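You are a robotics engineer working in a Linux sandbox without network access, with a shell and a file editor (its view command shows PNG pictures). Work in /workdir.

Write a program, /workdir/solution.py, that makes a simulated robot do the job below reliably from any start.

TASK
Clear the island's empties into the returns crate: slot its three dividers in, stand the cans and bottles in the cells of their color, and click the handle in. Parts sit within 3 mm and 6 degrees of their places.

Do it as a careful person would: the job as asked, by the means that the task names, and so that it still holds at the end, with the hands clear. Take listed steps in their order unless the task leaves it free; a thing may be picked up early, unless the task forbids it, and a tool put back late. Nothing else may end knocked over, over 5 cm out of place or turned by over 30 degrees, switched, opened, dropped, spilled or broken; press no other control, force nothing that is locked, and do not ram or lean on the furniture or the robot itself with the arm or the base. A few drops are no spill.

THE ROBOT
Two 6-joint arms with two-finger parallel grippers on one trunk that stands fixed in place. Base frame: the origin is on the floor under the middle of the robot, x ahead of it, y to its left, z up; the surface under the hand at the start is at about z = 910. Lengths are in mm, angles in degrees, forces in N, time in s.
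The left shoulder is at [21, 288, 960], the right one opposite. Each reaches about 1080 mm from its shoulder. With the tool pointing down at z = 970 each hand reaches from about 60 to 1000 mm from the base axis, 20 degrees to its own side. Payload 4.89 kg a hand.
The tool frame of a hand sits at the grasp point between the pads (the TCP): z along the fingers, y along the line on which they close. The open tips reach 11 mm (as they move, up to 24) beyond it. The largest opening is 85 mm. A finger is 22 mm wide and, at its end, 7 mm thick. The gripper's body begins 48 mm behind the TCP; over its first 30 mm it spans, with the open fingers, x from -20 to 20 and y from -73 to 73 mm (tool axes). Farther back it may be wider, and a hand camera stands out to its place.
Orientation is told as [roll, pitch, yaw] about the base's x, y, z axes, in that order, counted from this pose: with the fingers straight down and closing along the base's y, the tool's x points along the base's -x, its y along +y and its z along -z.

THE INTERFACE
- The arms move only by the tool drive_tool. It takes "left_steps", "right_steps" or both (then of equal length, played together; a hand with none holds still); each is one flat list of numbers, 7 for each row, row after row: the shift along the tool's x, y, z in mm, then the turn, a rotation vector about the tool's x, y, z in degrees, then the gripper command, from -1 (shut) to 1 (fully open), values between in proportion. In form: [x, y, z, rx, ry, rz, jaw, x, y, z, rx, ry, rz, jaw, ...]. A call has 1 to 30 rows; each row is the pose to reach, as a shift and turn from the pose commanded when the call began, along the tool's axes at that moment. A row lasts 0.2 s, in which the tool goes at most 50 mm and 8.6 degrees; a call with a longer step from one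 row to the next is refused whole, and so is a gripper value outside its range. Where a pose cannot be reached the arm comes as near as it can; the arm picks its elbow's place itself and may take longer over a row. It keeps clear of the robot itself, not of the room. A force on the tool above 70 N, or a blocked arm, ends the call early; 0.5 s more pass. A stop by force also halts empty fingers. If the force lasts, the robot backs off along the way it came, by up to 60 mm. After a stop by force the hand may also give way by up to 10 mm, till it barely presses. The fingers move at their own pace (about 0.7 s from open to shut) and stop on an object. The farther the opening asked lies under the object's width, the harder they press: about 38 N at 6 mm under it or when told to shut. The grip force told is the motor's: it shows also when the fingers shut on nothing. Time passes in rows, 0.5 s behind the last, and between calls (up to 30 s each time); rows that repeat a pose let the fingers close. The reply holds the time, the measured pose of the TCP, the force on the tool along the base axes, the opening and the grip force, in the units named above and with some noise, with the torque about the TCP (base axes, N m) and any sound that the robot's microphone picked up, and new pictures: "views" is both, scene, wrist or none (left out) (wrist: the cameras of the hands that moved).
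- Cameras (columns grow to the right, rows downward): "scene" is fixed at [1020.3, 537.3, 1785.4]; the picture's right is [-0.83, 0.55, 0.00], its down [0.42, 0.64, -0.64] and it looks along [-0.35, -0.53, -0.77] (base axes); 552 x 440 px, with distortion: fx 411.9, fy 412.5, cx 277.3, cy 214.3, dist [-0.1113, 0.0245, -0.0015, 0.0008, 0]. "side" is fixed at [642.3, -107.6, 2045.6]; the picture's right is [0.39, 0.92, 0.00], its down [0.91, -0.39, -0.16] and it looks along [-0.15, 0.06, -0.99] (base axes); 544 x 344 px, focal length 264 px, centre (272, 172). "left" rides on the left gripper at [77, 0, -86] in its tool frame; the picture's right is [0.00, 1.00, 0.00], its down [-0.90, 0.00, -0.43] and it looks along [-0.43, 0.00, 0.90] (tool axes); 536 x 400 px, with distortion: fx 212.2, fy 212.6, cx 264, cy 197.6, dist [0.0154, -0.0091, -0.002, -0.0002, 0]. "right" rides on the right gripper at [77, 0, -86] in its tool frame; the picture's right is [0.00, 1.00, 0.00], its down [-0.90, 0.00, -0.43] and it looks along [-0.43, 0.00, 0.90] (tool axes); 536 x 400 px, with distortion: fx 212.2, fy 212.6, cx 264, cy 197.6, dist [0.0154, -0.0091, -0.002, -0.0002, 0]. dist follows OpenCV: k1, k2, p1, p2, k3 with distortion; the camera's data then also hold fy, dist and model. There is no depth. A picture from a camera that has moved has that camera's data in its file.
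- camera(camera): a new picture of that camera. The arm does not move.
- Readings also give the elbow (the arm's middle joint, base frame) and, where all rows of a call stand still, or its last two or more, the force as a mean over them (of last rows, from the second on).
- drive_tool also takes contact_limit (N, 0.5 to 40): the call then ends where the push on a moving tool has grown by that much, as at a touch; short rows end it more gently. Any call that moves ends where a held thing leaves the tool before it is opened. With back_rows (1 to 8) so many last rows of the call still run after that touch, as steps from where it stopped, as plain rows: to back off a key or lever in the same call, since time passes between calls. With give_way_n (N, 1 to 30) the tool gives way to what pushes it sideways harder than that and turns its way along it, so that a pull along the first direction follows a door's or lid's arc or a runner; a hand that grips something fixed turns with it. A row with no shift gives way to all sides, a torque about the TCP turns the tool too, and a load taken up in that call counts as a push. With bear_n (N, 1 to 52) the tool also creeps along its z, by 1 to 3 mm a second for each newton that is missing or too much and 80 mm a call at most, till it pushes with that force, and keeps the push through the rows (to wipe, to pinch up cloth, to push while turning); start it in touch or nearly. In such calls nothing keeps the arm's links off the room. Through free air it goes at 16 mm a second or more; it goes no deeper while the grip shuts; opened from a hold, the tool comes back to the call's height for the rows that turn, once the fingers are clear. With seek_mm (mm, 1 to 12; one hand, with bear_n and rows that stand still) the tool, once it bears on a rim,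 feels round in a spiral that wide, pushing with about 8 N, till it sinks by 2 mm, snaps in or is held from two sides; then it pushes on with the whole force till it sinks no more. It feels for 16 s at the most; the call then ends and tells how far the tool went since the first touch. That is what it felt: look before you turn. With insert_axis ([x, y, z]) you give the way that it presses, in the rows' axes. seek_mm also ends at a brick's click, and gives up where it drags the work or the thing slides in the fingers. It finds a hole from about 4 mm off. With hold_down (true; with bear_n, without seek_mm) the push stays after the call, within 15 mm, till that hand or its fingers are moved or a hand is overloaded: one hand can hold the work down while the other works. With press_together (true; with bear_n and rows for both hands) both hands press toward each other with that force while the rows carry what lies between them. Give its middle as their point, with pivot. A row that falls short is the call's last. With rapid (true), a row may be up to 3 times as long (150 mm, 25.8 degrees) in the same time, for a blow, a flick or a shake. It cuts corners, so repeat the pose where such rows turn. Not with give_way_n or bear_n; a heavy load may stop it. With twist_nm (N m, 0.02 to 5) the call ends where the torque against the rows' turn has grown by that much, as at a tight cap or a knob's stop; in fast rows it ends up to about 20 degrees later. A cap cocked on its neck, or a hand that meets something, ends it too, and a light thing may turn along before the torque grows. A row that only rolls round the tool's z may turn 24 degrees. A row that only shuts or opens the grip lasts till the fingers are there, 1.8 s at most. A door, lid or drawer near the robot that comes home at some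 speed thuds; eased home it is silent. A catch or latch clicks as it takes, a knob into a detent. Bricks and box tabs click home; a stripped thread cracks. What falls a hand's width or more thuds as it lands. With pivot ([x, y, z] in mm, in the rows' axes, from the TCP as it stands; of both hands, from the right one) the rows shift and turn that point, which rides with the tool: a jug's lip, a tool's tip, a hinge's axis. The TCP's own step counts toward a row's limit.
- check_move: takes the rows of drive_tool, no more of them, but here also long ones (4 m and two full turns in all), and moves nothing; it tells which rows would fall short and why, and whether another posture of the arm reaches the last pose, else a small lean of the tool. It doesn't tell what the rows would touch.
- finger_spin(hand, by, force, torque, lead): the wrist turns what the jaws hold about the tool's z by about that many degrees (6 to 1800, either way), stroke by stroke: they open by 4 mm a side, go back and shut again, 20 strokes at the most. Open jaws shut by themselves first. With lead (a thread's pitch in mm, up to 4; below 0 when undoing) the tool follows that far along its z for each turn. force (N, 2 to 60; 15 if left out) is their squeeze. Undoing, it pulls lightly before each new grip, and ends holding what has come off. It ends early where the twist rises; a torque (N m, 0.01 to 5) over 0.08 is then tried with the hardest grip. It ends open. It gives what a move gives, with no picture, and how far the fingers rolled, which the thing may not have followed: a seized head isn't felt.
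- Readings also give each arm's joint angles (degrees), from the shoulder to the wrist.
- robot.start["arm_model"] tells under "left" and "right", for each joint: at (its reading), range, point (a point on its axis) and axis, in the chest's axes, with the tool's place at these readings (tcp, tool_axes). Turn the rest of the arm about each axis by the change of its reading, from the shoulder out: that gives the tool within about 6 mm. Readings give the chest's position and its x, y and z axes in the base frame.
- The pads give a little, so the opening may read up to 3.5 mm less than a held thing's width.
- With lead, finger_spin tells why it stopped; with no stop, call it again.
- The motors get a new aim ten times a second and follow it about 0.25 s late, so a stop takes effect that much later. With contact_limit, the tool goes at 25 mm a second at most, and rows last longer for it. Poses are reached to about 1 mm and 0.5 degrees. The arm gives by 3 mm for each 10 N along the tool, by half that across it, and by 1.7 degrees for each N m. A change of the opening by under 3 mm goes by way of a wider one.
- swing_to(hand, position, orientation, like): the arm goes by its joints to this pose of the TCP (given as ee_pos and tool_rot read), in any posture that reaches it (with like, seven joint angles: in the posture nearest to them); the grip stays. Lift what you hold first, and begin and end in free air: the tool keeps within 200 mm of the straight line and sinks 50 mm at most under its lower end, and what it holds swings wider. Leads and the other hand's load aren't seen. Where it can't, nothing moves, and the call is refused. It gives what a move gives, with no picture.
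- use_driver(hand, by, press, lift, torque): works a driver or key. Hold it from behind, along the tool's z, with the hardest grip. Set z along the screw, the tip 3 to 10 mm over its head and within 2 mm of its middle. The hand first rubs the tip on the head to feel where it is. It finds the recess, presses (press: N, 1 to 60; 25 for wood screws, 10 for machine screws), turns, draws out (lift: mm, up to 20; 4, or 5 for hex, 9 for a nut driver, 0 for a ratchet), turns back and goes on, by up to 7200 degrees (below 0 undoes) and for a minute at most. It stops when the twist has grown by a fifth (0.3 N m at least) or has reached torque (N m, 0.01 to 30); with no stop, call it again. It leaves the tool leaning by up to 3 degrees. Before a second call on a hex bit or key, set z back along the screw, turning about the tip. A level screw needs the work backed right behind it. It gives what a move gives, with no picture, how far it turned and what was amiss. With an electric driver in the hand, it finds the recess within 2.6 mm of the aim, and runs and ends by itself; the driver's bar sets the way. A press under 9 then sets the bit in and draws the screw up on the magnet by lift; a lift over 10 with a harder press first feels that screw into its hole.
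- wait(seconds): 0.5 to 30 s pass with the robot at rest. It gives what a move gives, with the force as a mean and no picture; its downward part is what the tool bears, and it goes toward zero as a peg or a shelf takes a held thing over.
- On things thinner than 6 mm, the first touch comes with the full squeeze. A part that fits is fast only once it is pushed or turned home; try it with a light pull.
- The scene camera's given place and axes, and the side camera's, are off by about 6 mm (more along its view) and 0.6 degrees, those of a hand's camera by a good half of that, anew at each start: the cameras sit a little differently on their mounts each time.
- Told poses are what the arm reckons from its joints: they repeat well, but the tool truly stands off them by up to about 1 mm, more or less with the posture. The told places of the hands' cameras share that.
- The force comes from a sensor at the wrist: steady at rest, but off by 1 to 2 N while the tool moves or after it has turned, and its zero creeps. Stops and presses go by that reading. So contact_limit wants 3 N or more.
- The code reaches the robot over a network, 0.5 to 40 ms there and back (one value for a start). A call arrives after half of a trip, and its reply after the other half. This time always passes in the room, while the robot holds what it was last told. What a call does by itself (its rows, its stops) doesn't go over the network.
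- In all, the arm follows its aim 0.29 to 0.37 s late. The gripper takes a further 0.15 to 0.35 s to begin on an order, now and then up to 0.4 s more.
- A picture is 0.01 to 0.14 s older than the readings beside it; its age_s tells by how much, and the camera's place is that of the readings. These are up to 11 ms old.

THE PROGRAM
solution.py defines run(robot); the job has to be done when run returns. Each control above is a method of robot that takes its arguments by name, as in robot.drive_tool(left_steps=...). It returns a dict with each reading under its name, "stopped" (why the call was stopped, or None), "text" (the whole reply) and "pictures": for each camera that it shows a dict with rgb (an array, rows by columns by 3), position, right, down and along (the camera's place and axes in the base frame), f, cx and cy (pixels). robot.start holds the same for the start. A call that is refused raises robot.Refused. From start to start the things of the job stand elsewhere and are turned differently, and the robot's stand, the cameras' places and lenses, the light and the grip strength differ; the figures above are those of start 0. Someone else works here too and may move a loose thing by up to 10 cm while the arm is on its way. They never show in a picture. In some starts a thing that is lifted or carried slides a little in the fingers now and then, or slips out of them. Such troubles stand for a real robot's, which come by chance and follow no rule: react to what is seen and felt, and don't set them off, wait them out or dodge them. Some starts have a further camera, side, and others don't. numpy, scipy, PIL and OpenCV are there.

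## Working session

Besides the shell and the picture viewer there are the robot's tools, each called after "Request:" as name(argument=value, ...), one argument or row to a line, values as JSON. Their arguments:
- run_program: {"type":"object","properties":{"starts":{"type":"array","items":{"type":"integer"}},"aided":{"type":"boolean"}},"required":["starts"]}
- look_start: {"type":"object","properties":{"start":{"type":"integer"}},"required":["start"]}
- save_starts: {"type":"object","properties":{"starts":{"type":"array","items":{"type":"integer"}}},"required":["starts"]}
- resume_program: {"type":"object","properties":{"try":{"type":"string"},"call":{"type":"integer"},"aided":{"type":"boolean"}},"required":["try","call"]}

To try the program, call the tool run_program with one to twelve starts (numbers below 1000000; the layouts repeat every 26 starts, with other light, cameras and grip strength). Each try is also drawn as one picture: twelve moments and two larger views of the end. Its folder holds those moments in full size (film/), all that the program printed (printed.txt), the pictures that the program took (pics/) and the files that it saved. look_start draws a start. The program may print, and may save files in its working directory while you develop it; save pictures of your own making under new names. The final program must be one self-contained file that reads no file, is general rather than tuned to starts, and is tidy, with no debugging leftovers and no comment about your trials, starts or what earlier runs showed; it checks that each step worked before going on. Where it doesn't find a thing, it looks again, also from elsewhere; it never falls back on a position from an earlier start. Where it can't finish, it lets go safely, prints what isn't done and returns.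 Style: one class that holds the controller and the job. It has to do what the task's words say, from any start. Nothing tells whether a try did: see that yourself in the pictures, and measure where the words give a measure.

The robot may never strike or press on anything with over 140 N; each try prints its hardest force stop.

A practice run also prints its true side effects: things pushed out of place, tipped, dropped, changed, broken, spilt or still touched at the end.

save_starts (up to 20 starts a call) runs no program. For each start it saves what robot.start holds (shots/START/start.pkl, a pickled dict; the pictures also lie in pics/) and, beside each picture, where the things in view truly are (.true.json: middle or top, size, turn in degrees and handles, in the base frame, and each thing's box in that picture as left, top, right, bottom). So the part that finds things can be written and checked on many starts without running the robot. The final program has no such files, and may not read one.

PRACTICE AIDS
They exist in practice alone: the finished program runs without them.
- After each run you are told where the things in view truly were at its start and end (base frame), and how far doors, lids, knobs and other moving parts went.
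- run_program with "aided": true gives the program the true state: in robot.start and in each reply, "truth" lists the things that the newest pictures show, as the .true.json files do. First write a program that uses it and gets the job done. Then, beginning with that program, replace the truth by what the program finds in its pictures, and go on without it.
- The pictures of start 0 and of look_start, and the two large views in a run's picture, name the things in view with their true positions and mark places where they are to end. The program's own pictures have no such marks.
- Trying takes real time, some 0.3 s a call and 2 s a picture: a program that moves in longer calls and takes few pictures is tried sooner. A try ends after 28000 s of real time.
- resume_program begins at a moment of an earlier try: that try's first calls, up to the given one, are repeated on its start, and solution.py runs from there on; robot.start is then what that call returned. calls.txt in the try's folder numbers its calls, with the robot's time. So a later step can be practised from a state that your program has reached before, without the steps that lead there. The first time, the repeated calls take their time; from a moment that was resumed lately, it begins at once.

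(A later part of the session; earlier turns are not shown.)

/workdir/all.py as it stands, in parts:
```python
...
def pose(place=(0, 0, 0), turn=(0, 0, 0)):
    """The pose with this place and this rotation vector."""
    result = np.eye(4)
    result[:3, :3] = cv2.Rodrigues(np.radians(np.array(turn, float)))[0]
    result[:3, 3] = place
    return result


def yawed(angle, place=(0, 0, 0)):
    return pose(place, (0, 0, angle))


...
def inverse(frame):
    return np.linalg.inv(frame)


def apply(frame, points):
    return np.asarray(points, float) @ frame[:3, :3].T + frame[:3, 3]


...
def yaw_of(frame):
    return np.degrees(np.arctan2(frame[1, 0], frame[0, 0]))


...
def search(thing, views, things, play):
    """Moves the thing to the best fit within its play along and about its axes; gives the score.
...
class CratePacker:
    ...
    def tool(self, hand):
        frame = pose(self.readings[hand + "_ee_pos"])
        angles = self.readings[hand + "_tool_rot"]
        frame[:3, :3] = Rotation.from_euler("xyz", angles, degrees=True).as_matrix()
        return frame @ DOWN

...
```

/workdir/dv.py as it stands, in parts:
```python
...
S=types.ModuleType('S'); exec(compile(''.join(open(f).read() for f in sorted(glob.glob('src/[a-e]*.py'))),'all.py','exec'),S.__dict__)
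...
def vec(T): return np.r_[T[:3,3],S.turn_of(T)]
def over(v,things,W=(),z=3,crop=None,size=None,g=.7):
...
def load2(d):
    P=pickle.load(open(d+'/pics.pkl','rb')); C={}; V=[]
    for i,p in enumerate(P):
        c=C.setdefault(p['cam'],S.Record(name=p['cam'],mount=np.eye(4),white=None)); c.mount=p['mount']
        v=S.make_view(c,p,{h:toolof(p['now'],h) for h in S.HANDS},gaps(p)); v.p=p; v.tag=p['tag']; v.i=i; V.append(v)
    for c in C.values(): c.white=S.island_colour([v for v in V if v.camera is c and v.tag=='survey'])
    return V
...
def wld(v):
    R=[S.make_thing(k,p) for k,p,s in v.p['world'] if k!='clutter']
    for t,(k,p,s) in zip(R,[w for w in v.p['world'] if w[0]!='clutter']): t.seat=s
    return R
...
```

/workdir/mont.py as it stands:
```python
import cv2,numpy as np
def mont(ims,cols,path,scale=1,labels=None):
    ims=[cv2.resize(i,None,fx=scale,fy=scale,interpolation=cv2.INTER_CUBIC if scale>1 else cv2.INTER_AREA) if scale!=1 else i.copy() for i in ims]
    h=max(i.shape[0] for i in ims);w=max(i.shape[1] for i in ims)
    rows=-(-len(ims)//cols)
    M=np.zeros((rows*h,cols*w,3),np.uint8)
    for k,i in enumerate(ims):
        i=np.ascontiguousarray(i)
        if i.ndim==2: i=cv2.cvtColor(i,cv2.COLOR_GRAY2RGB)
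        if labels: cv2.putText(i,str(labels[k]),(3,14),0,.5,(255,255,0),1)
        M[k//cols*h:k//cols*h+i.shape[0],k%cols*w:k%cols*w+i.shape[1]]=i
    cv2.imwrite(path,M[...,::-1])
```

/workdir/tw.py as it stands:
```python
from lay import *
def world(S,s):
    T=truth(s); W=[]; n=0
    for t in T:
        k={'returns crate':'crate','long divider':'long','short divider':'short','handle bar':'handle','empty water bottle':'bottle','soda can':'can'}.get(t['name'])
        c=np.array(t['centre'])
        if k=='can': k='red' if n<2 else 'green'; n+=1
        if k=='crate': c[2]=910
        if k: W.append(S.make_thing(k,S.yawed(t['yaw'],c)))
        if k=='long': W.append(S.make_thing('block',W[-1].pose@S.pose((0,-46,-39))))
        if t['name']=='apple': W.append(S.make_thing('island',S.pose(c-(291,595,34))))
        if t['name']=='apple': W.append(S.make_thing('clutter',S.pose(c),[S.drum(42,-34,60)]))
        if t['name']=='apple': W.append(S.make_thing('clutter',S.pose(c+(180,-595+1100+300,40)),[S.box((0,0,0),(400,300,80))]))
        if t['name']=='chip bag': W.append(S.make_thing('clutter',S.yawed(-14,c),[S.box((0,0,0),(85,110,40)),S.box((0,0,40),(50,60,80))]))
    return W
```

```bash
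cd /workdir && cat fake.py; for s in 121 125 128; do echo == $s; grep -a -v '^$' runs/020_start$s/printed.txt | grep -av 'crate True' | cut -c1-190 | tail -42; done
```

```text
# kinematic offline run of the job's planning in the true world (numbers) or a saved one (strings)
from dv import *
import tw
np.set_printoptions(suppress=True,precision=0,linewidth=200)
class G(S.CratePacker):
    def __init__(s,n):
        s.n=n; s.T=None; super().__init__(S.Record(start=tw.start(int(str(n).split('_')[0])%26),Refused=KeyError)); s.T=dict(s.aim); s.rows=0; s.calls=0; s.log=[]
    def discover(s):
        n=len(s.overview()),len(s.overview()); s.log.append('views%d,%d'%(n[0]-len(s.cameras),n[1]-len(s.cameras)))
        s.things=tw.world(S,s.n) if type(s.n)==int else [S.Record(**{**vars(S.make_thing(*w[:3])),'seat':w[3] if len(w)>3 else None}) for w in pickle.load(open('v/w_%s.pkl'%s.n,'rb'))]
        s.crate=s.of_kind('crate')[0]
    def tool(s,h): return s.T[h] if s.T else super().tool(h)
    def gap(s,h): return s.hold.grip.width if s.hold and s.hold.hand==h else s.opening[h]
    def drive(s,h,P,**k):
        s.T[h]=s.aim[h]=P[-1]; s.rows+=len(P); s.calls+=1+len(P)//31
        if S.arm_posture(h,np.array(P))[0].min()<-1: s.log.append('REACH!')
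        if s.hold and s.hold.hand==h: s.hold.thing.pose=P[-1]@s.hold.pose
    def snap(s,c): return S.Record(tool=s.T.get(c),camera=s.cameras[c])
    def holds(s,*a): return True
    def measure(s,t,v): t.views.append(v); return True
    def check_crate(s,v): return True
    def click_in(s,h): return True
    def check_seated(s,t,h,g):
        t.seat=g
        if t.kind not in S.ROUND: s.look_at(t,[h],250,35)
    def gauge(s):
        old,S.search=S.search,lambda *a:0
        try: super().gauge(); s.log.append('gauged')
        finally: S.search=old
    def put(s,goal):
        if '-g' in sys.argv: s.line_up(goal); s.gauge(); s.log.pop()
        super().put(goal)
    def look_again(s,*a): s.log.append('RECOVER')
    def take(s,p):
        s.log.append(f"{p.thing.kind[:3]}{'H' if getattr(p,'onward',0) else ''}:{p.hand[0]}{round(np.degrees(np.arcsin(p.grip.pose[0,2]))):+d}{'c%d'%p.grip.cant if p.grip.cant else ''}({p.cost:.0f})"+(f"->{p.way[-1][:2,3]-p.way[0][:2,3]}" if p.thing is s.crate else '' if p.goal.seat is not None else f"->{p.goal.pose[:2,3]}"))
        if "-v" in sys.argv: print(s.log[-1],round(time.process_time()),flush=True)
        super().take(p)
if __name__=='__main__':
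  for n in eval(sys.argv[1]):
    t0=time.time(); f=G(n); f.run()
    print(n,' '.join(f.log),'sim %.0fs cpu %.0fs'%(f.rows*.2+f.calls*.5,time.time()-t0),flush=True)
== 121
t553    inspect True 0.79 #49 moved 0.4 red off [ 0.1 -1.   0. ] 0.0 tilt 0/0
t553 TAKE red right tilt 30 x 0 cant 0 cost 8 seat 1 cpu 124
t558    near True 0.69 #50 moved 0.1 red off [ 0.  -1.1  0. ] 0.0 tilt 0/0
t568    grip 63.8 7.3 True
t588    DONE 1 mis 1.2 red off [-1.   0.4  0. ] 0.0 tilt 0/0
t606    inspect True 0.72 #53 moved 0.8 bottle off [ 0.3 -1.   0. ] 0.0 tilt 0/0
t606 TAKE bottle left tilt 0 x 0 cant 0 cost 1 seat 0 cpu 143
t619    near True 0.55 #54 moved 0.4 bottle off [-0.1 -0.9  0. ] 0.0 tilt 0/0
t626    grip 30.0 34.1 True
t633 DROP bottle [ 350.2  185.2 1250.3]
t635    l hover EVENT None thud   err [-0.1 -0.2  0.3] at [ 526.3  221.4 1274. ] F [0.3, -1.1, 4.3] gap 38.0 0.0
Looking again: the left hand didn't arrive: dropped.
t638 AGAIN ()
t666 stock isl(165,-405) cra(623,178) blo(635,-153) lon(623,178) sho(618,139) sho(628,217) red(652,94) red(574,104) gre(662,173) bot(338,-9) han(691,-142) bot(389,192) clu(100,-700)
t710 HUNT green 3 ('green off [ 1.5 -0.  -2.4] 0.0 tilt 90/91', array([579.1,  14.9, 942. ]), ['0.45 #63', '0.57 #64', '0.27 #65'])
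t710 stock isl(165,-405) cra(623,178) blo(635,-153) lon(623,178) sho(618,139) sho(628,217) red(652,94) red(574,104) gre(662,173) bot(338,-9) han(691,-142) bot(389,192) gre(579,14) clu(100,-7
t732    inspect True 0.71 #66 moved 0.7 bottle off [ 0.6 -0.9  0. ] 0.0 tilt 0/0
t732 TAKE bottle left tilt 0 x 0 cant 0 cost 1 seat 0 cpu 184
t740    near True 0.72 #67 moved 0.2 bottle off [ 0.5 -0.7  0. ] 0.0 tilt 0/0
t746    grip 30.0 34.0 True
t768    DONE 0 mis 1.8 bottle off [-1.2 -0.3  0. ] 0.0 tilt 0/0
t776    inspect True 0.67 #70 moved 0.6 bottle off [ 1.  -1.2  0. ] 0.0 tilt 0/0
t776 TAKE bottle left tilt 0 x 0 cant 0 cost 1 seat 1 cpu 191
t785    near True 0.55 #71 moved 0.3 bottle off [ 0.7 -1.   0. ] 0.0 tilt 0/0
t792    grip 29.6 34.2 True
t814    DONE 1 mis 0.0 bottle off [-0.5  0.1  0. ] 0.0 tilt 0/0
t814 AGAIN ('crate', 'green', 'red', 'bottle')
t845 stock isl(165,-405) cra(623,178) blo(635,-153) lon(623,178) sho(618,139) sho(628,217) red(652,95) red(574,105) gre(662,173) bot(672,252) han(691,-142) bot(594,261) clu(100,-700)
t883 HUNT green 3 ('green off [ 1.3  0.4 -2.5] -0.0 tilt 90/91', array([579.2,  14.7, 942.4]), ['0.46 #82', '0.61 #83', '0.45 #84'])
t935 stock isl(165,-405) cra(623,178) blo(635,-153) lon(623,178) sho(618,139) sho(628,217) red(652,95) red(574,105) gre(662,173) bot(672,252) han(691,-142) bot(594,261) gre(579,14) clu(100,-
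t935 AGAIN ('crate', 'green', 'red', 'bottle')
t965 stock isl(165,-405) cra(623,178) blo(635,-153) lon(623,178) sho(618,139) sho(627,217) red(652,95) red(574,105) gre(662,173) bot(672,251) han(691,-142) bot(593,261) clu(100,-700)
t1005 HUNT green 3 ('green off [ 1.2  0.3 -2.4] 0.0 tilt 90/91', array([579.2,  14.6, 942.3]), ['0.61 #99', '0.45 #100', '0.48 #101'])
t1059 stock isl(165,-405) cra(623,178) blo(635,-153) lon(623,178) sho(618,139) sho(627,217) red(652,95) red(574,105) gre(662,173) bot(672,251) han(691,-142) bot(593,261) gre(579,14) clu(100,
t1059 AGAIN ('crate', 'green', 'red', 'bottle')
t1090 stock isl(165,-405) cra(623,178) blo(635,-153) lon(623,178) sho(618,139) sho(628,217) red(652,95) red(574,105) gre(662,173) bot(672,252) han(691,-142) bot(594,262) clu(100,-700)
t1129 HUNT green 3 ('green off [ 1.6 -0.1 -2.4] 0.0 tilt 90/91', array([579.1,  15. , 941.9]), ['0.48 #116', '0.57 #117', '0.30 #118'])
t1189 stock isl(165,-405) cra(623,178) blo(635,-153) lon(623,178) sho(618,139) sho(628,217) red(652,95) red(574,105) gre(662,173) bot(672,252) han(691,-142) bot(594,262) gre(579,14) clu(100,
Stopped: a green can isn't to be found or to be reached.
Not done: green can.
FINAL 10 lon1.0 sho0.2 sho0.2 can0.4 can0.6 can99.2 can1.0 bot2.6 bot0.9 han378.5
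END t 1195.8 cpu 297 
== 125
t357    grip 63.7 7.3 True
t376    DONE 1 mis 0.2 green off [ 0.6 -2.2  0. ] 0.0 tilt 0/0
t388    inspect True 0.83 #36 moved 1.0 red off [1.8 1.4 0. ] 0.0 tilt 0/0
t388 TAKE red left tilt 30 x 0 cant 0 cost 15 seat 0 cpu 75
t400    near True 0.70 #37 moved 0.2 red off [1.6 1.5 0. ] 0.0 tilt 0/0
t409    grip 64.9 10.6 True
t414 DROP red [ 667.4   72.1 1270.6]
t416    l hover EVENT None thud   err [-0.2 -0.1  0.9] at [ 667.1   71.8 1127.9] F [-0.4, 0.2, 0.6] gap 73.1 0.1
Looking again: the left hand didn't arrive: dropped.
t419 AGAIN ()
t446 stock isl(170,-400) cra(631,151) blo(628,-151) lon(631,151) sho(632,190) sho(630,111) red(736,522) gre(591,152) gre(670,150) bot(297,84) bot(352,-123) han(860,-98) clu(100,-700)
t496 HUNT red 3 ('red off [ 0.4 -0.4  0.1] 0.0 tilt 25/25', array([678.4,  63.9, 984.1]), ['0.80 #46', '0.78 #47', '0.49 #48'])
t496 stock isl(170,-400) cra(631,151) blo(628,-151) lon(631,151) sho(632,190) sho(630,111) red(736,522) gre(591,152) gre(670,150) bot(297,84) bot(352,-123) han(860,-98) red(678,63) clu(100,-
t496 TAKE red left tilt 30 x 0 cant 0 cost 21 seat 0 cpu 115
t510    near True 0.79 #49 moved 2.0 red off [-0.  -1.  -1.8] 0.0 tilt 25/25
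t520    grip 64.9 11.6 True
t550    DONE None mis 6.0 red off [-0.7 -1.2  0. ] 0.0 tilt 0/0
t554    inspect True 0.75 #53 moved 0.8 red off [-1. -2.  0.] 0.0 tilt 0/0
t554 TAKE red left tilt 30 x 0 cant 0 cost 28 seat 0 cpu 119
t566    near True 0.52 #54 moved 0.1 red off [-0.9 -1.9  0. ] 0.0 tilt 0/0
t575    grip 64.9 11.6 True
t605    DONE None mis 4.2 red off [-0.4 -1.5  0. ] 0.0 tilt 0/0
t609    inspect True 0.74 #58 moved 0.4 red off [-0.6 -1.8  0. ] 0.0 tilt 0/0
t609 TAKE red left tilt 30 x 0 cant 0 cost 27 seat 0 cpu 124
t621    near True 0.54 #59 moved 0.2 red off [-0.5 -1.7  0. ] 0.0 tilt 0/0
t630    grip 64.9 11.8 True
t658    DONE None mis 4.2 red off [-0.3 -1.7  0. ] 0.0 tilt 0/0
t662    inspect True 0.78 #63 moved 0.7 red off [-0.8 -2.   0. ] 0.0 tilt 0/0
t662 TAKE red left tilt 30 x 0 cant 0 cost 26 seat 0 cpu 127
t674    near True 0.56 #64 moved 0.3 red off [-0.6 -1.9  0. ] 0.0 tilt 0/0
t683    grip 64.9 11.5 True
t712    DONE None mis 4.1 red off [-0.5 -1.2  0. ] 0.0 tilt 0/0
t716    inspect True 0.79 #68 moved 0.2 red off [-0.7 -1.1  0. ] 0.0 tilt 0/0
t716 TAKE red left tilt 30 x 0 cant 0 cost 25 seat 0 cpu 131
t727    near True 0.60 #69 moved 0.3 red off [-0.4 -1.   0. ] 0.0 tilt 0/0
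t736    grip 64.9 9.9 True
t765    DONE None mis 5.2 red off [-0.  -1.7  0. ] 0.0 tilt 0/0
t769    inspect True 0.75 #73 moved 0.5 red off [-0.5 -1.8  0. ] 0.0 tilt 0/0
Stopped: too many tries with the red can have failed.
Not done: red can, bottle.
FINAL 10 lon1.4 sho0.6 sho0.9 can3.9 can379.5 can0.5 can0.9 bot433.0 bot334.0 han392.7
END t 774.5 cpu 136 
== 128
    ~~~~~~~~~~^^^^^^
  File "solution.py", line 1806, in carry
    self.take(plan)
    ~~~~~~~~~^^^^^^
  File "solution.py", line 2022, in take
    super().take(p); s.left=None
    ~~~~~~~~~~~~^^^
  File "solution.py", line 1987, in take
    s.say('TAKE',p.thing.kind,p.hand,'tilt',round(np.degrees(np.arcsin(p.grip.pose[0,2]))),'x %.0f'%p.grip.pose[0,3],'cant',p.grip.cant,'cost %.0f'%p.cost,'seat',hasattr(p,'goal') and p.goal
                                                                                                                                                                                              
  File "solution.py", line 1678, in take
    self.move(hand, thing.pose @ grasp @ APPROACH)
    ~~~~~~~~~^^^^^^^^^^^^^^^^^^^^^^^^^^^^^^^^^^^^^
  File "solution.py", line 1458, in move
    raise RuntimeError(f"the {hand} hand didn't arrive: {stopped or 'it fell short'}")
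RuntimeError: the right hand didn't arrive: it fell short
During handling of the above exception, another exception occurred:
Traceback (most recent call last):
  File "solution.py", line 2012, in run
    try: x.run()
         ~~~~~^^
  File "solution.py", line 1935, in run
    step()
    ~~~~^^
  File "solution.py", line 1929, in work
    self.complete(kinds)
    ~~~~~~~~~~~~~^^^^^^^
  File "solution.py", line 1918, in complete
    self.attempt(plan)
    ~~~~~~~~~~~~^^^^^^
  File "solution.py", line 1865, in attempt
    self.recover()
    ~~~~~~~~~~~~^^
  File "solution.py", line 1845, in recover
    self.look_again(stuck)
    ~~~~~~~~~~~~~~~^^^^^^^
  File "solution.py", line 2031, in look_again
    if s.n>6: raise KeyError('enough')
              ^^^^^^^^^^^^^^^^^^^^^^^^
KeyError: 'enough'
FINAL 10 lon0.0 sho0.6 sho0.8 can195.4 can217.8 can248.6 can0.6 bot272.5 bot338.2 han410.2
END t 848.9 cpu 243 
```

```bash
cd /workdir && cat > n12.py <<'E'
from dv import *
V=load2('runs/020_start125')
for v in V[50:66]:
    T=v.p['truth']; c=[t for t in T if t['name']=='returns crate'][0]; F=S.yawed(c['yaw'],(*c['centre'][:2],910))
    cs=[t for t in T if t['name']=='soda can']
    W=wld(v); cr=[t for t in W if t.kind=='crate'][0]
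    print(v.i,v.tag,v.camera.name,v.tool[:3,3],v.tool[:3,2],v.tool[:3,1],[(S.apply(S.inverse(F),t['centre']),t['tilt']) for t in cs if abs(t['centre'][1]-70)<30],cr.pose[:2,3]-F[:2,3],c['yaw'],S.yaw_of(cr.pose))
E
python3 n12.py; grep -a 'EVENT\|TAKE' runs/020_start128/printed.txt | cut -c1-230 | tail -8; tail -5 runs/020_start128/calls.txt | cut -c1-300
```

```text
50 hover left [ 668.2   71.2 1097. ] [-0.26 -0.43 -0.87] [ 0.85 -0.52  0.  ] [(array([-80.73, -37.84, 149.  ]), 1)] [-1.71 -1.68] 88.0 88.33305334007431
51 done left [ 680.1   91.4 1059.4] [-0.27 -0.42 -0.86] [ 0.85 -0.53 -0.01] [(array([-83.8 , -35.95,  70.  ]), 0)] [-2.47 -3.11] 88.0 88.11847595098807
52 done left [ 561.   108.8 1108. ] [ 0.49  0.   -0.87] [-0.75 -0.5  -0.43] [(array([-83.8 , -35.95,  70.  ]), 0)] [-2.78 -3.1 ] 88.0 88.185993637297
53 inspect left [ 619.2  147.1 1123.8] [ 0.13 -0.22 -0.97] [-0.86 -0.5   0.  ] [(array([-83.8 , -35.95,  70.  ]), 0)] [-1.41  0.66] 88.0 88.13197502804339
54 near left [ 677.1   90.5 1060. ] [-0.27 -0.42 -0.87] [ 0.85 -0.53 -0.  ] [(array([-83.8 , -35.95,  70.  ]), 0)] [-1.41  0.66] 88.0 88.13197502804339
55 hover left [ 668.6   73.7 1097.3] [-0.26 -0.43 -0.87] [ 0.85 -0.53  0.  ] [(array([-77.7 , -38.74, 150.  ]), 0)] [-1.41  0.66] 88.0 88.13197502804339
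56 done left [ 680.    90.7 1059.7] [-0.27 -0.42 -0.87] [ 0.85 -0.53 -0.  ] [(array([-81.76, -36.88,  70.  ]), 0)] [-2.78 -2.9 ] 88.0 88.06256585152198
57 done left [ 561.6  109.  1108.6] [ 0.5  -0.   -0.87] [-0.75 -0.5  -0.43] [(array([-81.76, -36.88,  70.  ]), 0)] [-2.88 -3.23] 88.0 88.21593606578867
58 inspect left [ 620.6  148.3 1124.1] [ 0.13 -0.23 -0.97] [-0.86 -0.5   0.01] [(array([-81.76, -36.88,  70.  ]), 0)] [-1.45  0.73] 88.0 88.0929397280923
59 near left [ 678.4   92.  1059.9] [-0.27 -0.42 -0.87] [ 0.85 -0.53 -0.  ] [(array([-81.76, -36.88,  70.  ]), 0)] [-1.45  0.73] 88.0 88.0929397280923
60 hover left [ 668.3   73.6 1097.2] [-0.27 -0.42 -0.87] [ 0.85 -0.53 -0.  ] [(array([-78.73, -37.77, 150.  ]), 0)] [-1.45  0.73] 88.0 88.0929397280923
61 done left [ 680.9   90.7 1060.3] [-0.26 -0.42 -0.87] [ 0.85 -0.53  0.  ] [(array([-82.73, -37.91,  70.  ]), 0)] [-2.12 -2.98] 88.0 87.96067979683507
62 done left [ 562.2  108.6 1108.1] [ 0.5   0.   -0.87] [-0.75 -0.5  -0.43] [(array([-82.73, -37.91,  70.  ]), 0)] [-2.87 -2.94] 88.0 88.23397299824374
63 inspect left [ 606.1  132.  1126.1] [ 0.23 -0.13 -0.97] [-0.85 -0.51 -0.13] [(array([-82.73, -37.91,  70.  ]), 0)] [-1.61  0.37] 88.0 88.09960344926004
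64 near left [ 678.9   90.7 1060.5] [-0.26 -0.43 -0.87] [ 0.85 -0.52  0.  ] [(array([-82.73, -37.91,  70.  ]), 0)] [-1.61  0.37] 88.0 88.09960344926004
65 hover left [ 668.1   73.3 1096.7] [-0.27 -0.42 -0.87] [ 0.85 -0.53 -0.  ] [(array([-78.73, -37.77, 150.  ]), 0)] [-1.61  0.37] 88.0 88.09960344926004
t550 TAKE green right tilt 30 x 0 cant 0 cost 16 seat 1 cpu 135
t562    r near EVENT None None  REACH err [-0.1 -3.6  6.1] at [320.5 -28.8 969.2] F [1.4, -1.0, 0.1] gap 85.2 0.1
t645 TAKE green right tilt 30 x 0 cant 0 cost 12 seat 1 cpu 173
t747 TAKE green right tilt 30 x 0 cant 0 cost 16 seat 1 cpu 207
t758    r near EVENT None None  REACH err [ 1.5 -4.2  6.7] at [322.4 -29.  969.9] F [-0.9, -1.1, -0.1] gap 85.2 0.1
t836 TAKE green right tilt 30 x 0 cant 0 cost 16 seat 1 cpu 243
t847    r near EVENT None None  REACH err [ 2.5 -2.5  5.7] at [322.3 -29.6 969.7] F [-0.2, 0.5, 0.0] gap 85.2 0.1
    s.say('TAKE',p.thing.kind,p.hand,'tilt',round(np.degrees(np.arcsin(p.grip.pose[0,2]))),'x %.0f'%p.grip.pose[0,3],'cant',p.grip.cant,'cost %.0f'%p.cost,'seat',hasattr(p,'goal') and p.goal.seat,'cpu %.0f'%time.process_time()); s
266 835.4 s drive_tool
267 836.2 s drive_tool
268 847.2 s drive_tool
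269 848.9 s drive_tool
270 848.9 s camera
```

```bash
cd /workdir && cat > n12.py <<'E'
from dv import *
V=load2('runs/020_start125')
ims=[]
for i in (55,56,57):
    v=V[i]; W=wld(V[i+1]); cr=[t for t in W if t.kind=='crate'][0]
    ims.append(over(v,[cr],wld(v),z=2))
cv2.imwrite('v/a.png',np.vstack([np.hstack(ims[:2]),np.hstack([ims[2],ims[2]*0])])[...,::-1])
print(vec(V[-1].camera.mount))
E
python3 n12.py; grep -a 'crate True\|cal ' runs/020_start125/printed.txt | cut -c1-170 | head -30; cat src/d_fit.py
```

```text
[ 1.54  1.83 -5.32  0.47 -0.04 -0.31]
t56 cal left [ 1.5  1.8 -5.3] [ 0.5 -0.  -0.3] crate off [ 1.1 -1.6  0. ] -0.0 tilt 0/0 ['0.75 #8', '0.69 #9', '0.71 #10', '0.73 #11']
t96 cal right [-1.1  0.2 -6.5] [ 0.3  0.2 -0.5] crate off [-0.2 -0.8  0. ] -0.1 tilt 0/0 ['0.74 #12', '0.68 #13', '0.76 #14', '0.74 #15']
t148    crate True 0.69 #18 moved 1.6 crate off [ 0.9 -2.   0. ] -0.1 tilt 0/0 long off [-1.   0.   0.4] -0.3 tilt 0/0
t170    crate True 0.73 #19 moved 2.5 crate off [ 1.9 -0.4  0. ] -0.4 tilt 0/0 
t224    crate True 0.73 #23 moved 1.1 crate off [ 0.8 -0.7  0. ] -0.3 tilt 0/0 short off [-0.2  0.2  0.5] -0.4 tilt 10/10
t242    crate True 0.70 #24 moved 1.9 crate off [ 0.6 -0.6  0. ] 0.1 tilt 0/0 
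t268    crate True 0.61 #26 moved 0.4 crate off [ 0.3 -0.9  0. ] 0.1 tilt 0/0 short off [-0.7  0.2  0.1] 0.4 tilt 10/10
t288    crate True 0.61 #27 moved 2.5 crate off [ 0.9 -1.3  0. ] -0.2 tilt 0/0 
t322    crate True 0.60 #30 moved 1.1 crate off [ 0.4 -2.3  0. ] -0.1 tilt 0/0 green off [-0.9 -1.2 -0.2] 0.0 tilt 0/0
t332    crate True 0.61 #31 moved 0.1 crate off [ 0.3 -2.2  0. ] -0.1 tilt 0/0 
t366    crate True 0.68 #34 moved 1.1 crate off [ 1.2 -2.8  0. ] -0.2 tilt 0/0 green off [-2.6 -0.6 -0.4] 0.0 tilt 0/0
t376    crate True 0.68 #35 moved 0.2 crate off [ 1.  -2.7  0. ] -0.2 tilt 0/0 
t446    crate True 0.61 #42 moved 1.3 crate off [ 1.7 -1.7  0. ] -0.3 tilt 0/0 
t525    crate True 0.36 #50 moved 1.6 crate off [ 3.2 -2.4  0. ] -0.1 tilt 0/0 !!!! red off [ 0.3 -0.2 -1. ] 0.0 tilt 1/0
t536    crate True 0.43 #51 moved 0.3 crate off [ 3.2 -2.7  0. ] -0.2 tilt 0/0 !!!! 
t550    crate True 0.68 #52 moved 4.0 crate off [-0.6 -1.4  0. ] -0.1 tilt 0/0 
t580    crate True 0.35 #55 moved 3.8 crate off [ 3.  -2.7  0. ] -0.1 tilt 0/0 !!!! red off [-0.5  0.  -0.3] 0.0 tilt 0/0
t591    crate True 0.43 #56 moved 0.3 crate off [ 3.3 -2.8  0. ] -0.2 tilt 0/0 !!!! 
t605    crate True 0.69 #57 moved 4.2 crate off [-0.7 -1.5  0. ] -0.1 tilt 0/0 
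t634    crate True 0.35 #60 moved 3.8 crate off [ 3. -2.  0.] 0.0 tilt 0/0 !!!! red off [ 0.6  0.1 -0.2] 0.0 tilt 0/0
t644    crate True 0.44 #61 moved 0.7 crate off [ 3.  -2.8  0. ] -0.2 tilt 0/0 !!!! 
t658    crate True 0.68 #62 moved 3.5 crate off [-0.3 -1.6  0. ] -0.1 tilt 0/0 
t687    crate True 0.35 #65 moved 3.2 crate off [ 2.8 -2.4  0. ] -0.1 tilt 0/0 !!!! red off [0.3 0.2 0.3] 0.0 tilt 0/0
t698    crate True 0.43 #66 moved 1.1 crate off [ 3.7 -2.8  0. ] -0.2 tilt 0/0 !!!! 
t712    crate True 0.69 #67 moved 4.4 crate off [-0.5 -1.7  0. ] -0.1 tilt 0/0 
t740    crate True 0.35 #70 moved 3.4 crate off [ 2.8 -2.2  0. ] 0.0 tilt 0/0 !!!! red off [ 0.6  0.  -0.4] 0.0 tilt 0/0
t751    crate True 0.42 #71 moved 0.9 crate off [ 3.3 -2.9  0. ] -0.2 tilt 0/0 !!!! 
t765    crate True 0.68 #72 moved 4.0 crate off [-0.4 -1.7  0. ] -0.2 tilt 0/0 


# ------------------------------------------------------------------------ measuring by edges

SURE = 0.33                              # the edge score from which a thing counts as seen
PLAY = {kind: (24, 24, 0, 0, 0, 0) if kind in ROUND else (16, 10, 0, 0, 0, 5) for kind in SKIN}
FALLEN_PLAY = (6, 4, 4, 4, 2, 3)
MOUNT_PLAY = (4, 4, 6, 0.5, 0.5, 0.5)
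CAN = [lathe((32.7, -48), (33, 42), (31.5, 50), (27.6, 61.5)), lathe((27.3, 56.5), (27.6, 61.5))]
PAINT = [lathe((32.7, -48), (33, 42), (31.5, 50), (27.3, 56.5)), lathe((32.7, -48))]  # of a lying can
ROUNDS = {  # convex parts that show by their outline
    "crate": [lathe((23.7, FLOOR)) + (x, s * PITCH / 2, 0) for x in COLUMN.values() for s in (-1, 1)],
    "bottle": [lathe((32, -89), (32, -10), (31.5, 40), (30.5, 53), (27.5, 64)),
               lathe((15.3, 92), (15, 104)), lathe((15, 104))],
    "red": CAN, "green": CAN,
}
NOTCHES = {
    "crate": [box((s * 120, 0, POST - 10), (4, 6.5, 10)) for s in (-1, 1)],
    "long": [box((s * PITCH / 2, 0, 15.5), (3, 2.5, 15.5)) for s in (-1, 1)],
    "short": [box((0, 0, -15.5), (3, 2.5, 15.5))],
}
CORNERS = np.array(list(product((-1, 1), repeat=3)))
BOX_EDGES = np.array([(a, b) for a, b in combinations(CORNERS, 2) if norm(a - b) == 2])


def outline(points, eye):
    """The outline of a convex cloud of points as the eye sees it, in straight pieces."""
    sights = unit(points - eye)
    flat = sights @ np.linalg.svd(sights, full_matrices=False)[2][1:].T
    rim = points[cv2.convexHull(np.float32(1000 * flat), returnPoints=False).ravel()]
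    return np.stack([rim, np.roll(rim, 1, 0)], 1)


def contour(thing, view, things):
    """Short strokes along the thing's edges that the view can show, as pairs of points in its frame."""
    eye = eye_of(view)[:3, 3]
    own_eye = apply(inverse(thing.pose), eye)
    boxes = [] if thing.kind in ROUND else thing.solids + NOTCHES.get(thing.kind, [])
    rounds = PAINT if thing.kind in CANS and own_eye[2] < 75 else ROUNDS.get(thing.kind, [])
    edges = np.concatenate([solid.centre + solid.half * BOX_EDGES for solid in boxes]
                           + [outline(points, own_eye) for points in rounds])
    lengths = view.focal[0] * norm(unit(edges[:, 0] - own_eye) - unit(edges[:, 1] - own_eye))
    strokes = np.array([a + np.outer((k + 0.5, k + 0.6), b - a) / count
                        for (a, b), count in zip(edges, (lengths / 3 + 0.8).astype(int))
                        for k in range(count)])
    points = apply(thing.pose, strokes[:, 0])
    covered = hidden(eye, points, without(things, thing), 2.5)
    return strokes[~covered & ~hidden(eye, points, [thing], 0 if boxes else -3)]


def in_picture(view, strokes):
    """The pixels of strokes and their normals there."""
    pixels = project(view, strokes)
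    return pixels[..., 0, :], unit(pixels[..., 1, :] - pixels[..., 0, :])[..., ::-1] * (1, -1)


def nearest_edges(thing, view, strokes, reach):
    """Finds the picture's edge beside each stroke, so many pixels off at the most."""
    pixels, normals = in_picture(view, apply(thing.pose, strokes))
    steps = np.arange(-reach - 1, reach + 1.1, 0.5)
    across = pixels[:, None] + normals[:, None] * steps[:, None]
    clear = sample(view.free, across).min(1) == 1
    along, image = normals[:, None, ::-1] * (1, -1), edges_of(view, thing.kind).image
    colours = sum(sample(image, across + k * along, cv2.INTER_CUBIC) for k in (-1.2, 0, 1.2)) / 3
    slopes = norm(colours[:, 2:] - colours[:, :-2])
    before, here, after = slopes[:, :-2], slopes[:, 1:-1], slopes[:, 2:]
    offsets = steps[2:-2] + 0.25 * (after - before) / np.maximum(2 * here - before - after, 1e-6)
    strengths = here / (here + 6) * (here > np.maximum(before, after))
    best = np.arange(len(strokes)), (strengths * np.exp(-0.5 * (steps[2:-2] / reach) ** 2)).argmax(1)
    offsets = np.clip(offsets[best], -reach, reach)
    return Record(view=view, points=strokes[clear, 0], normals=normals[clear], offsets=offsets[clear],
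                  pixels=(pixels + normals * offsets[:, None])[clear], weights=strengths[best][clear])


def refine(thing, views, things, play, cameras=(), reaches=(3, 2, 1.5)):
    """Moves the thing, and the mounts of these cameras, till its edges lie on those in the pictures.

    `play` tells how far it may be off along and about its axes. Gives the share of edges that agree.
    """
    contours = [contour(thing, view, things) for view in views]
    starts = np.array([thing.pose] + [camera.mount for camera in cameras])
    scales = np.array([play] + [MOUNT_PLAY] * len(cameras), float)

    def misses(numbers):
        thing.pose, *mounts = starts @ [pose(row[:3], row[3:]) for row in numbers.reshape(-1, 6) * scales]
        for camera, mount in zip(cameras, mounts):
            camera.mount = mount
        return np.concatenate([((project(m.view, apply(thing.pose, m.points)) - m.pixels)
                                * m.normals).sum(1) for m in matches])

    numbers, nudges = np.zeros(scales.size), 0.01 * np.eye(scales.size)
    for reach in reaches:
        matches = [nearest_edges(thing, v, c, reach) for v, c in zip(views, contours)]
        weights = np.concatenate([m.weights for m in matches])
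        slopes = 100 * (np.array([misses(numbers + nudge) for nudge in nudges]) - misses(numbers))
        for _ in range(5):
            errors = misses(numbers)
            pulls = slopes * weights ** 2 / (1 + (3 * errors / reach) ** 2)
            numbers -= np.linalg.solve(pulls @ slopes.T + np.eye(scales.size), pulls @ errors + numbers)
        errors = misses(numbers)
    return (weights * np.exp(-errors ** 2)).sum() / (len(errors) + 5)


def edge_scores(thing, views, things, frames, blur=0.1, weight=lambda view: 1.0):
    """For each pose of the thing, how well the pictures' edges run along its own; 0 by chance."""
    total, count = 0.0, 20.0
    for view in views:
        strokes = contour(thing, view, things)
        strokes = strokes[::len(strokes) * len(frames) // 150000 + 1]
        turns = frames[:, None, :3, :3].transpose(0, 1, 3, 2)
        pixels, normals = in_picture(view, strokes @ turns + frames[:, None, None, :3, 3])
        grain = edges_of(view, thing.kind).grain * view.free[..., None]
        grain = sample(cv2.GaussianBlur(grain, (0, 0), blur), pixels)
        x, y = normals[..., 0], normals[..., 1]
        total += weight(view) * (grain[..., 0] * (x * x - y * y) + grain[..., 1] * 2 * x * y).sum(1)
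        count += (3 * weight(view) * sample(view.free, pixels).sum(1) + len(strokes)) / 4
    return total / count


def search(thing, views, things, play):
    """Moves the thing to the best fit within its play along and about its axes; gives the score.

    Few edges tell the place of a slim thing along its length, so that gets a finer second look.
    """
    for steps in ((2, 2, 2, 4, 2, 1.5), (0.5, 99, 99, 99, 99, 99)):
        grid = product(*(step * np.arange(-(p // step), p // step + 1) for p, step in zip(play, steps)))
        frames = thing.pose @ np.array([pose(row[:3], row[3:]) for row in grid])
        thing.pose = frames[edge_scores(thing, views, things, frames).argmax()]
        refine(thing, views, things, np.minimum(play, 3), reaches=(1.5 + steps[0], 2, 1.5))
    return edge_scores(thing, views, things, thing.pose[None])[0]


def track(thing, views, things, play, creep=(2, 2, 0, 0, 0, 1)):
    """Like search, but the thing keeps close to its pose unless another fits clearly better."""
    rival = make_thing(thing.kind, thing.pose)
    rival_score = search(rival, views, without(things, thing), play)
    score = search(thing, views, things, np.minimum(play, creep))
    if rival_score > max(score + 0.08, SURE):
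        thing.pose, score = rival.pose, rival_score
    return score
```

View /workdir/v/a.png

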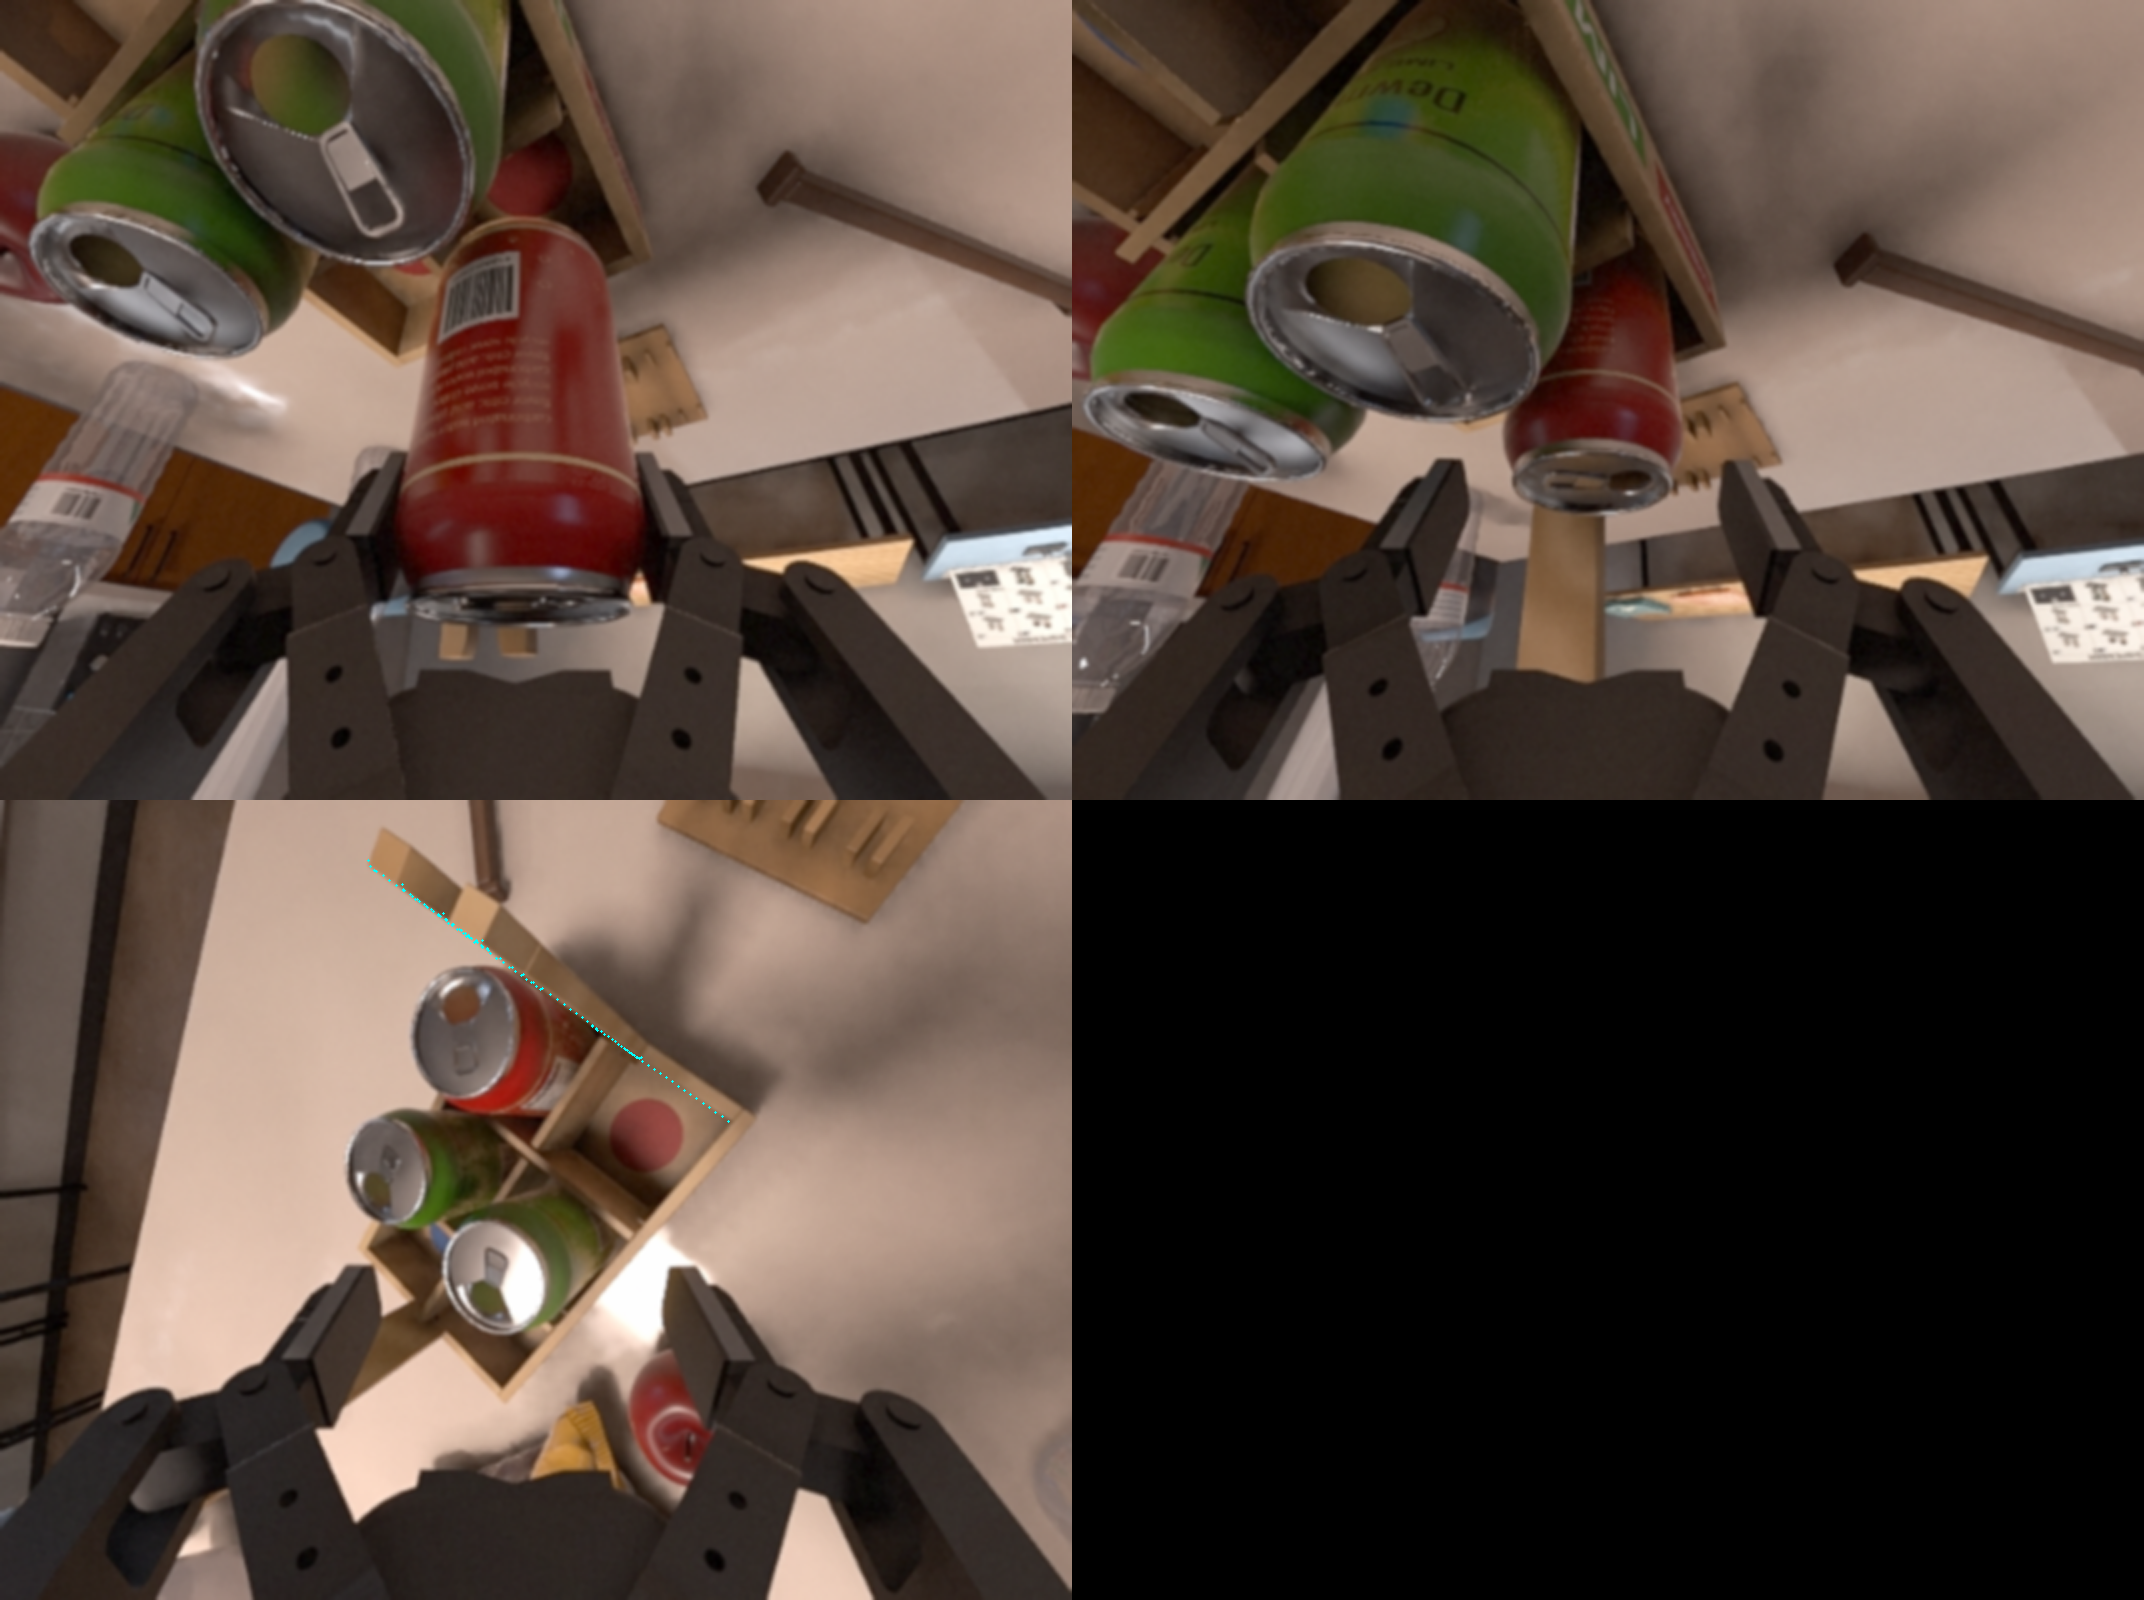

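```bash
cd /workdir && cat > n13.py <<'E'
import re,glob,numpy as np
R=[]
for f in glob.glob('runs/01[4-9]_*/printed.txt')+glob.glob('runs/02*_*/printed.txt'):
    for l in open(f,errors='ignore'):
        m=re.search(r'crate (True|False) ([-\d.]+) #(\d+) moved ([\d.]+) crate off \[ *([-\d.]+) +([-\d.]+)',l)
        if m: R.append((float(m[2]),float(m[4]),np.hypot(float(m[5]),float(m[6])),f,m[3]))
A=np.array([r[:3] for r in R])
for lo in np.arange(.1,.85,.05):
    s=A[(A[:,0]>=lo)&(A[:,0]<lo+.05)]
    if len(s): print('%.2f n%d mean %.1f p90 %.1f max %.1f'%(lo,len(s),s[:,2].mean(),np.percentile(s[:,2],90),s[:,2].max()))
print([r for r in R if r[2]>2.7 and '020_start125' not in r[3]])
E
python3 n13.py; grep -ah FINAL runs/01[4-8]_*/printed.txt
```

```text
0.15 n2 mean 4.8 p90 4.8 max 4.8
0.20 n1 mean 5.0 p90 5.0 max 5.0
0.25 n11 mean 1.6 p90 4.6 max 5.0
0.30 n28 mean 1.3 p90 3.6 max 4.0
0.35 n31 mean 1.3 p90 1.8 max 4.9
0.40 n43 mean 1.5 p90 4.3 max 5.1
0.45 n56 mean 0.9 p90 1.5 max 3.5
0.50 n125 mean 1.0 p90 1.7 max 4.5
0.55 n127 mean 1.0 p90 1.7 max 4.6
0.60 n139 mean 1.1 p90 1.8 max 4.3
0.65 n162 mean 1.0 p90 1.6 max 3.0
0.70 n55 mean 1.1 p90 1.8 max 4.7
0.75 n1 mean 1.1 p90 1.1 max 1.1
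[(0.57, 4.8, np.float64(4.601086828130936), 'runs/014_start101/printed.txt', '30'), (0.58, 0.2, np.float64(4.5), 'runs/014_start101/printed.txt', '31'), (0.19, 0.2, np.float64(4.7), 'runs/014_start101/printed.txt', '32'), (0.55, 0.2, np.float64(4.50111097397076), 'runs/014_start101/printed.txt', '35'), (0.58, 0.2, np.float64(4.604345773288535), 'runs/014_start101/printed.txt', '36'), (0.19, 0.2, np.float64(4.809365862564419), 'runs/014_start101/printed.txt', '37'), (0.62, 8.2, np.float64(3.6891733491393435), 'runs/014_start101/printed.txt', '40'), (0.61, 0.5, np.float64(3.4828149534536), 'runs/014_start101/printed.txt', '41'), (0.59, 0.3, np.float64(3.522782990761707), 'runs/014_start101/printed.txt', '42'), (0.44, 0.1, np.float64(3.5510561809129406), 'runs/014_start101/printed.txt', '43'), (0.62, 0.1, np.float64(3.605551275463989), 'runs/014_start101/printed.txt', '46'), (0.6, 0.5, np.float64(3.67967389859482), 'runs/014_start101/printed.txt', '47'), (0.43, 7.3, np.float64(5.06951674225463), 'runs/014_start101/printed.txt', '50'), (0.29, 0.7, np.float64(5.011985634456668), 'runs/014_start101/printed.txt', '51'), (0.65, 6.7, np.float64(3.7643060449437424), 'runs/014_start101/printed.txt', '52'), (0.43, 7.0, np.float64(4.846648326421054), 'runs/014_start101/printed.txt', '55'), (0.4, 0.1, np.float64(4.904079934095691), 'runs/014_start101/printed.txt', '56'), (0.3, 0.6, np.float64(4.606517122512408), 'runs/014_start101/printed.txt', '57'), (0.71, 5.5, np.float64(4.669047011971501), 'runs/014_start101/printed.txt', '58'), (0.53, 7.5, np.float64(2.831960451701259), 'runs/014_start101/printed.txt', '64'), (0.49, 1.0, np.float64(3.4985711369071804), 'runs/014_start101/printed.txt', '74'), (0.51, 0.6, np.float64(3.0805843601498726), 'runs/014_start101/printed.txt', '84'), (0.5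, 0.4, np.float64(3.361547262794322), 'runs/014_start101/printed.txt', '94'), (0.52, 0.6, np.float64(3.0610455730027932), 'runs/014_start101/printed.txt', '104'), (0.5, 0.5, np.float64(3.522782990761707), 'runs/014_start101/printed.txt', '114'), (0.53, 0.7, np.float64(2.9206163733020465), 'runs/014_start101/printed.txt', '124'), (0.51, 0.4, np.float64(3.3015148038438356), 'runs/014_start101/printed.txt', '134'), (0.51, 0.2, np.float64(3.1400636936215163), 'runs/014_start101/printed.txt', '144'), (0.06, 0.0, np.float64(11.58792474949678), 'runs/019_start175/printed.txt', '27'), (0.61, 5.2, np.float64(4.1), 'runs/019_start201/printed.txt', '83'), (0.63, 5.1, np.float64(4.295346318982906), 'runs/019_start201/printed.txt', '129'), (0.36, 0.1, np.float64(4.197618372363071), 'runs/019_start201/printed.txt', '144'), (0.25, 4.1, np.float64(5.044799302251776), 'runs/014_start48/printed.txt', '64')]
FINAL 10 lon1.0 sho0.7 sho0.7 can1.0 can210.3 can1.5 can0.9 bot1.3 bot2.3 han456.0
FINAL 10 lon0.0 sho0.5 sho0.5 can1.2 can0.6 can1.2 can0.5 bot1.4 bot1.1 han0.0
FINAL 10 lon0.0 sho0.8 sho0.6 can1.2 can1.4 can0.8 can1.5 bot2.3 bot1.4 han0.0
FINAL 10 lon1.0 sho0.6 sho0.6 can1.9 can0.3 can0.9 can0.8 bot0.3 bot2.2 han0.0
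FINAL 10 lon0.0 sho0.2 sho1.2 can1.3 can1.0 can0.2 can0.2 bot1.9 bot0.5 han328.7
FINAL 10 lon0.0 sho0.9 sho0.3 can0.6 can1.8 can0.3 can0.9 bot2.8 bot1.9 han0.0
FINAL 10 lon1.0 sho0.3 sho0.9 can1.0 can1.5 can0.8 can1.2 bot1.7 bot1.4 han0.0
FINAL 10 lon0.0 sho0.8 sho1.2 can3.9 can1.0 can1.1 can0.8 bot2.0 bot1.6 han0.0
FINAL 10 lon446.0 sho417.2 sho429.3 can325.7 can305.5 can466.8 can328.0 bot304.8 bot598.5 han458.9
FINAL 10 lon445.3 sho417.2 sho429.3 can325.7 can305.7 can466.8 can328.0 bot305.6 bot598.5 han458.9
FINAL 10 lon446.0 sho417.2 sho429.3 can325.7 can305.5 can466.8 can328.0 bot304.8 bot598.5 han458.9
FINAL 10 lon446.0 sho417.2 sho429.3 can325.7 can305.5 can466.8 can328.0 bot304.8 bot598.5 han458.9
FINAL 10 lon446.0 sho417.2 sho429.3 can325.7 can305.5 can466.8 can328.0 bot304.8 bot598.5 han458.9
FINAL 10 lon446.0 sho417.2 sho429.3 can325.7 can305.5 can466.8 can328.0 bot304.8 bot598.5 han458.9
```

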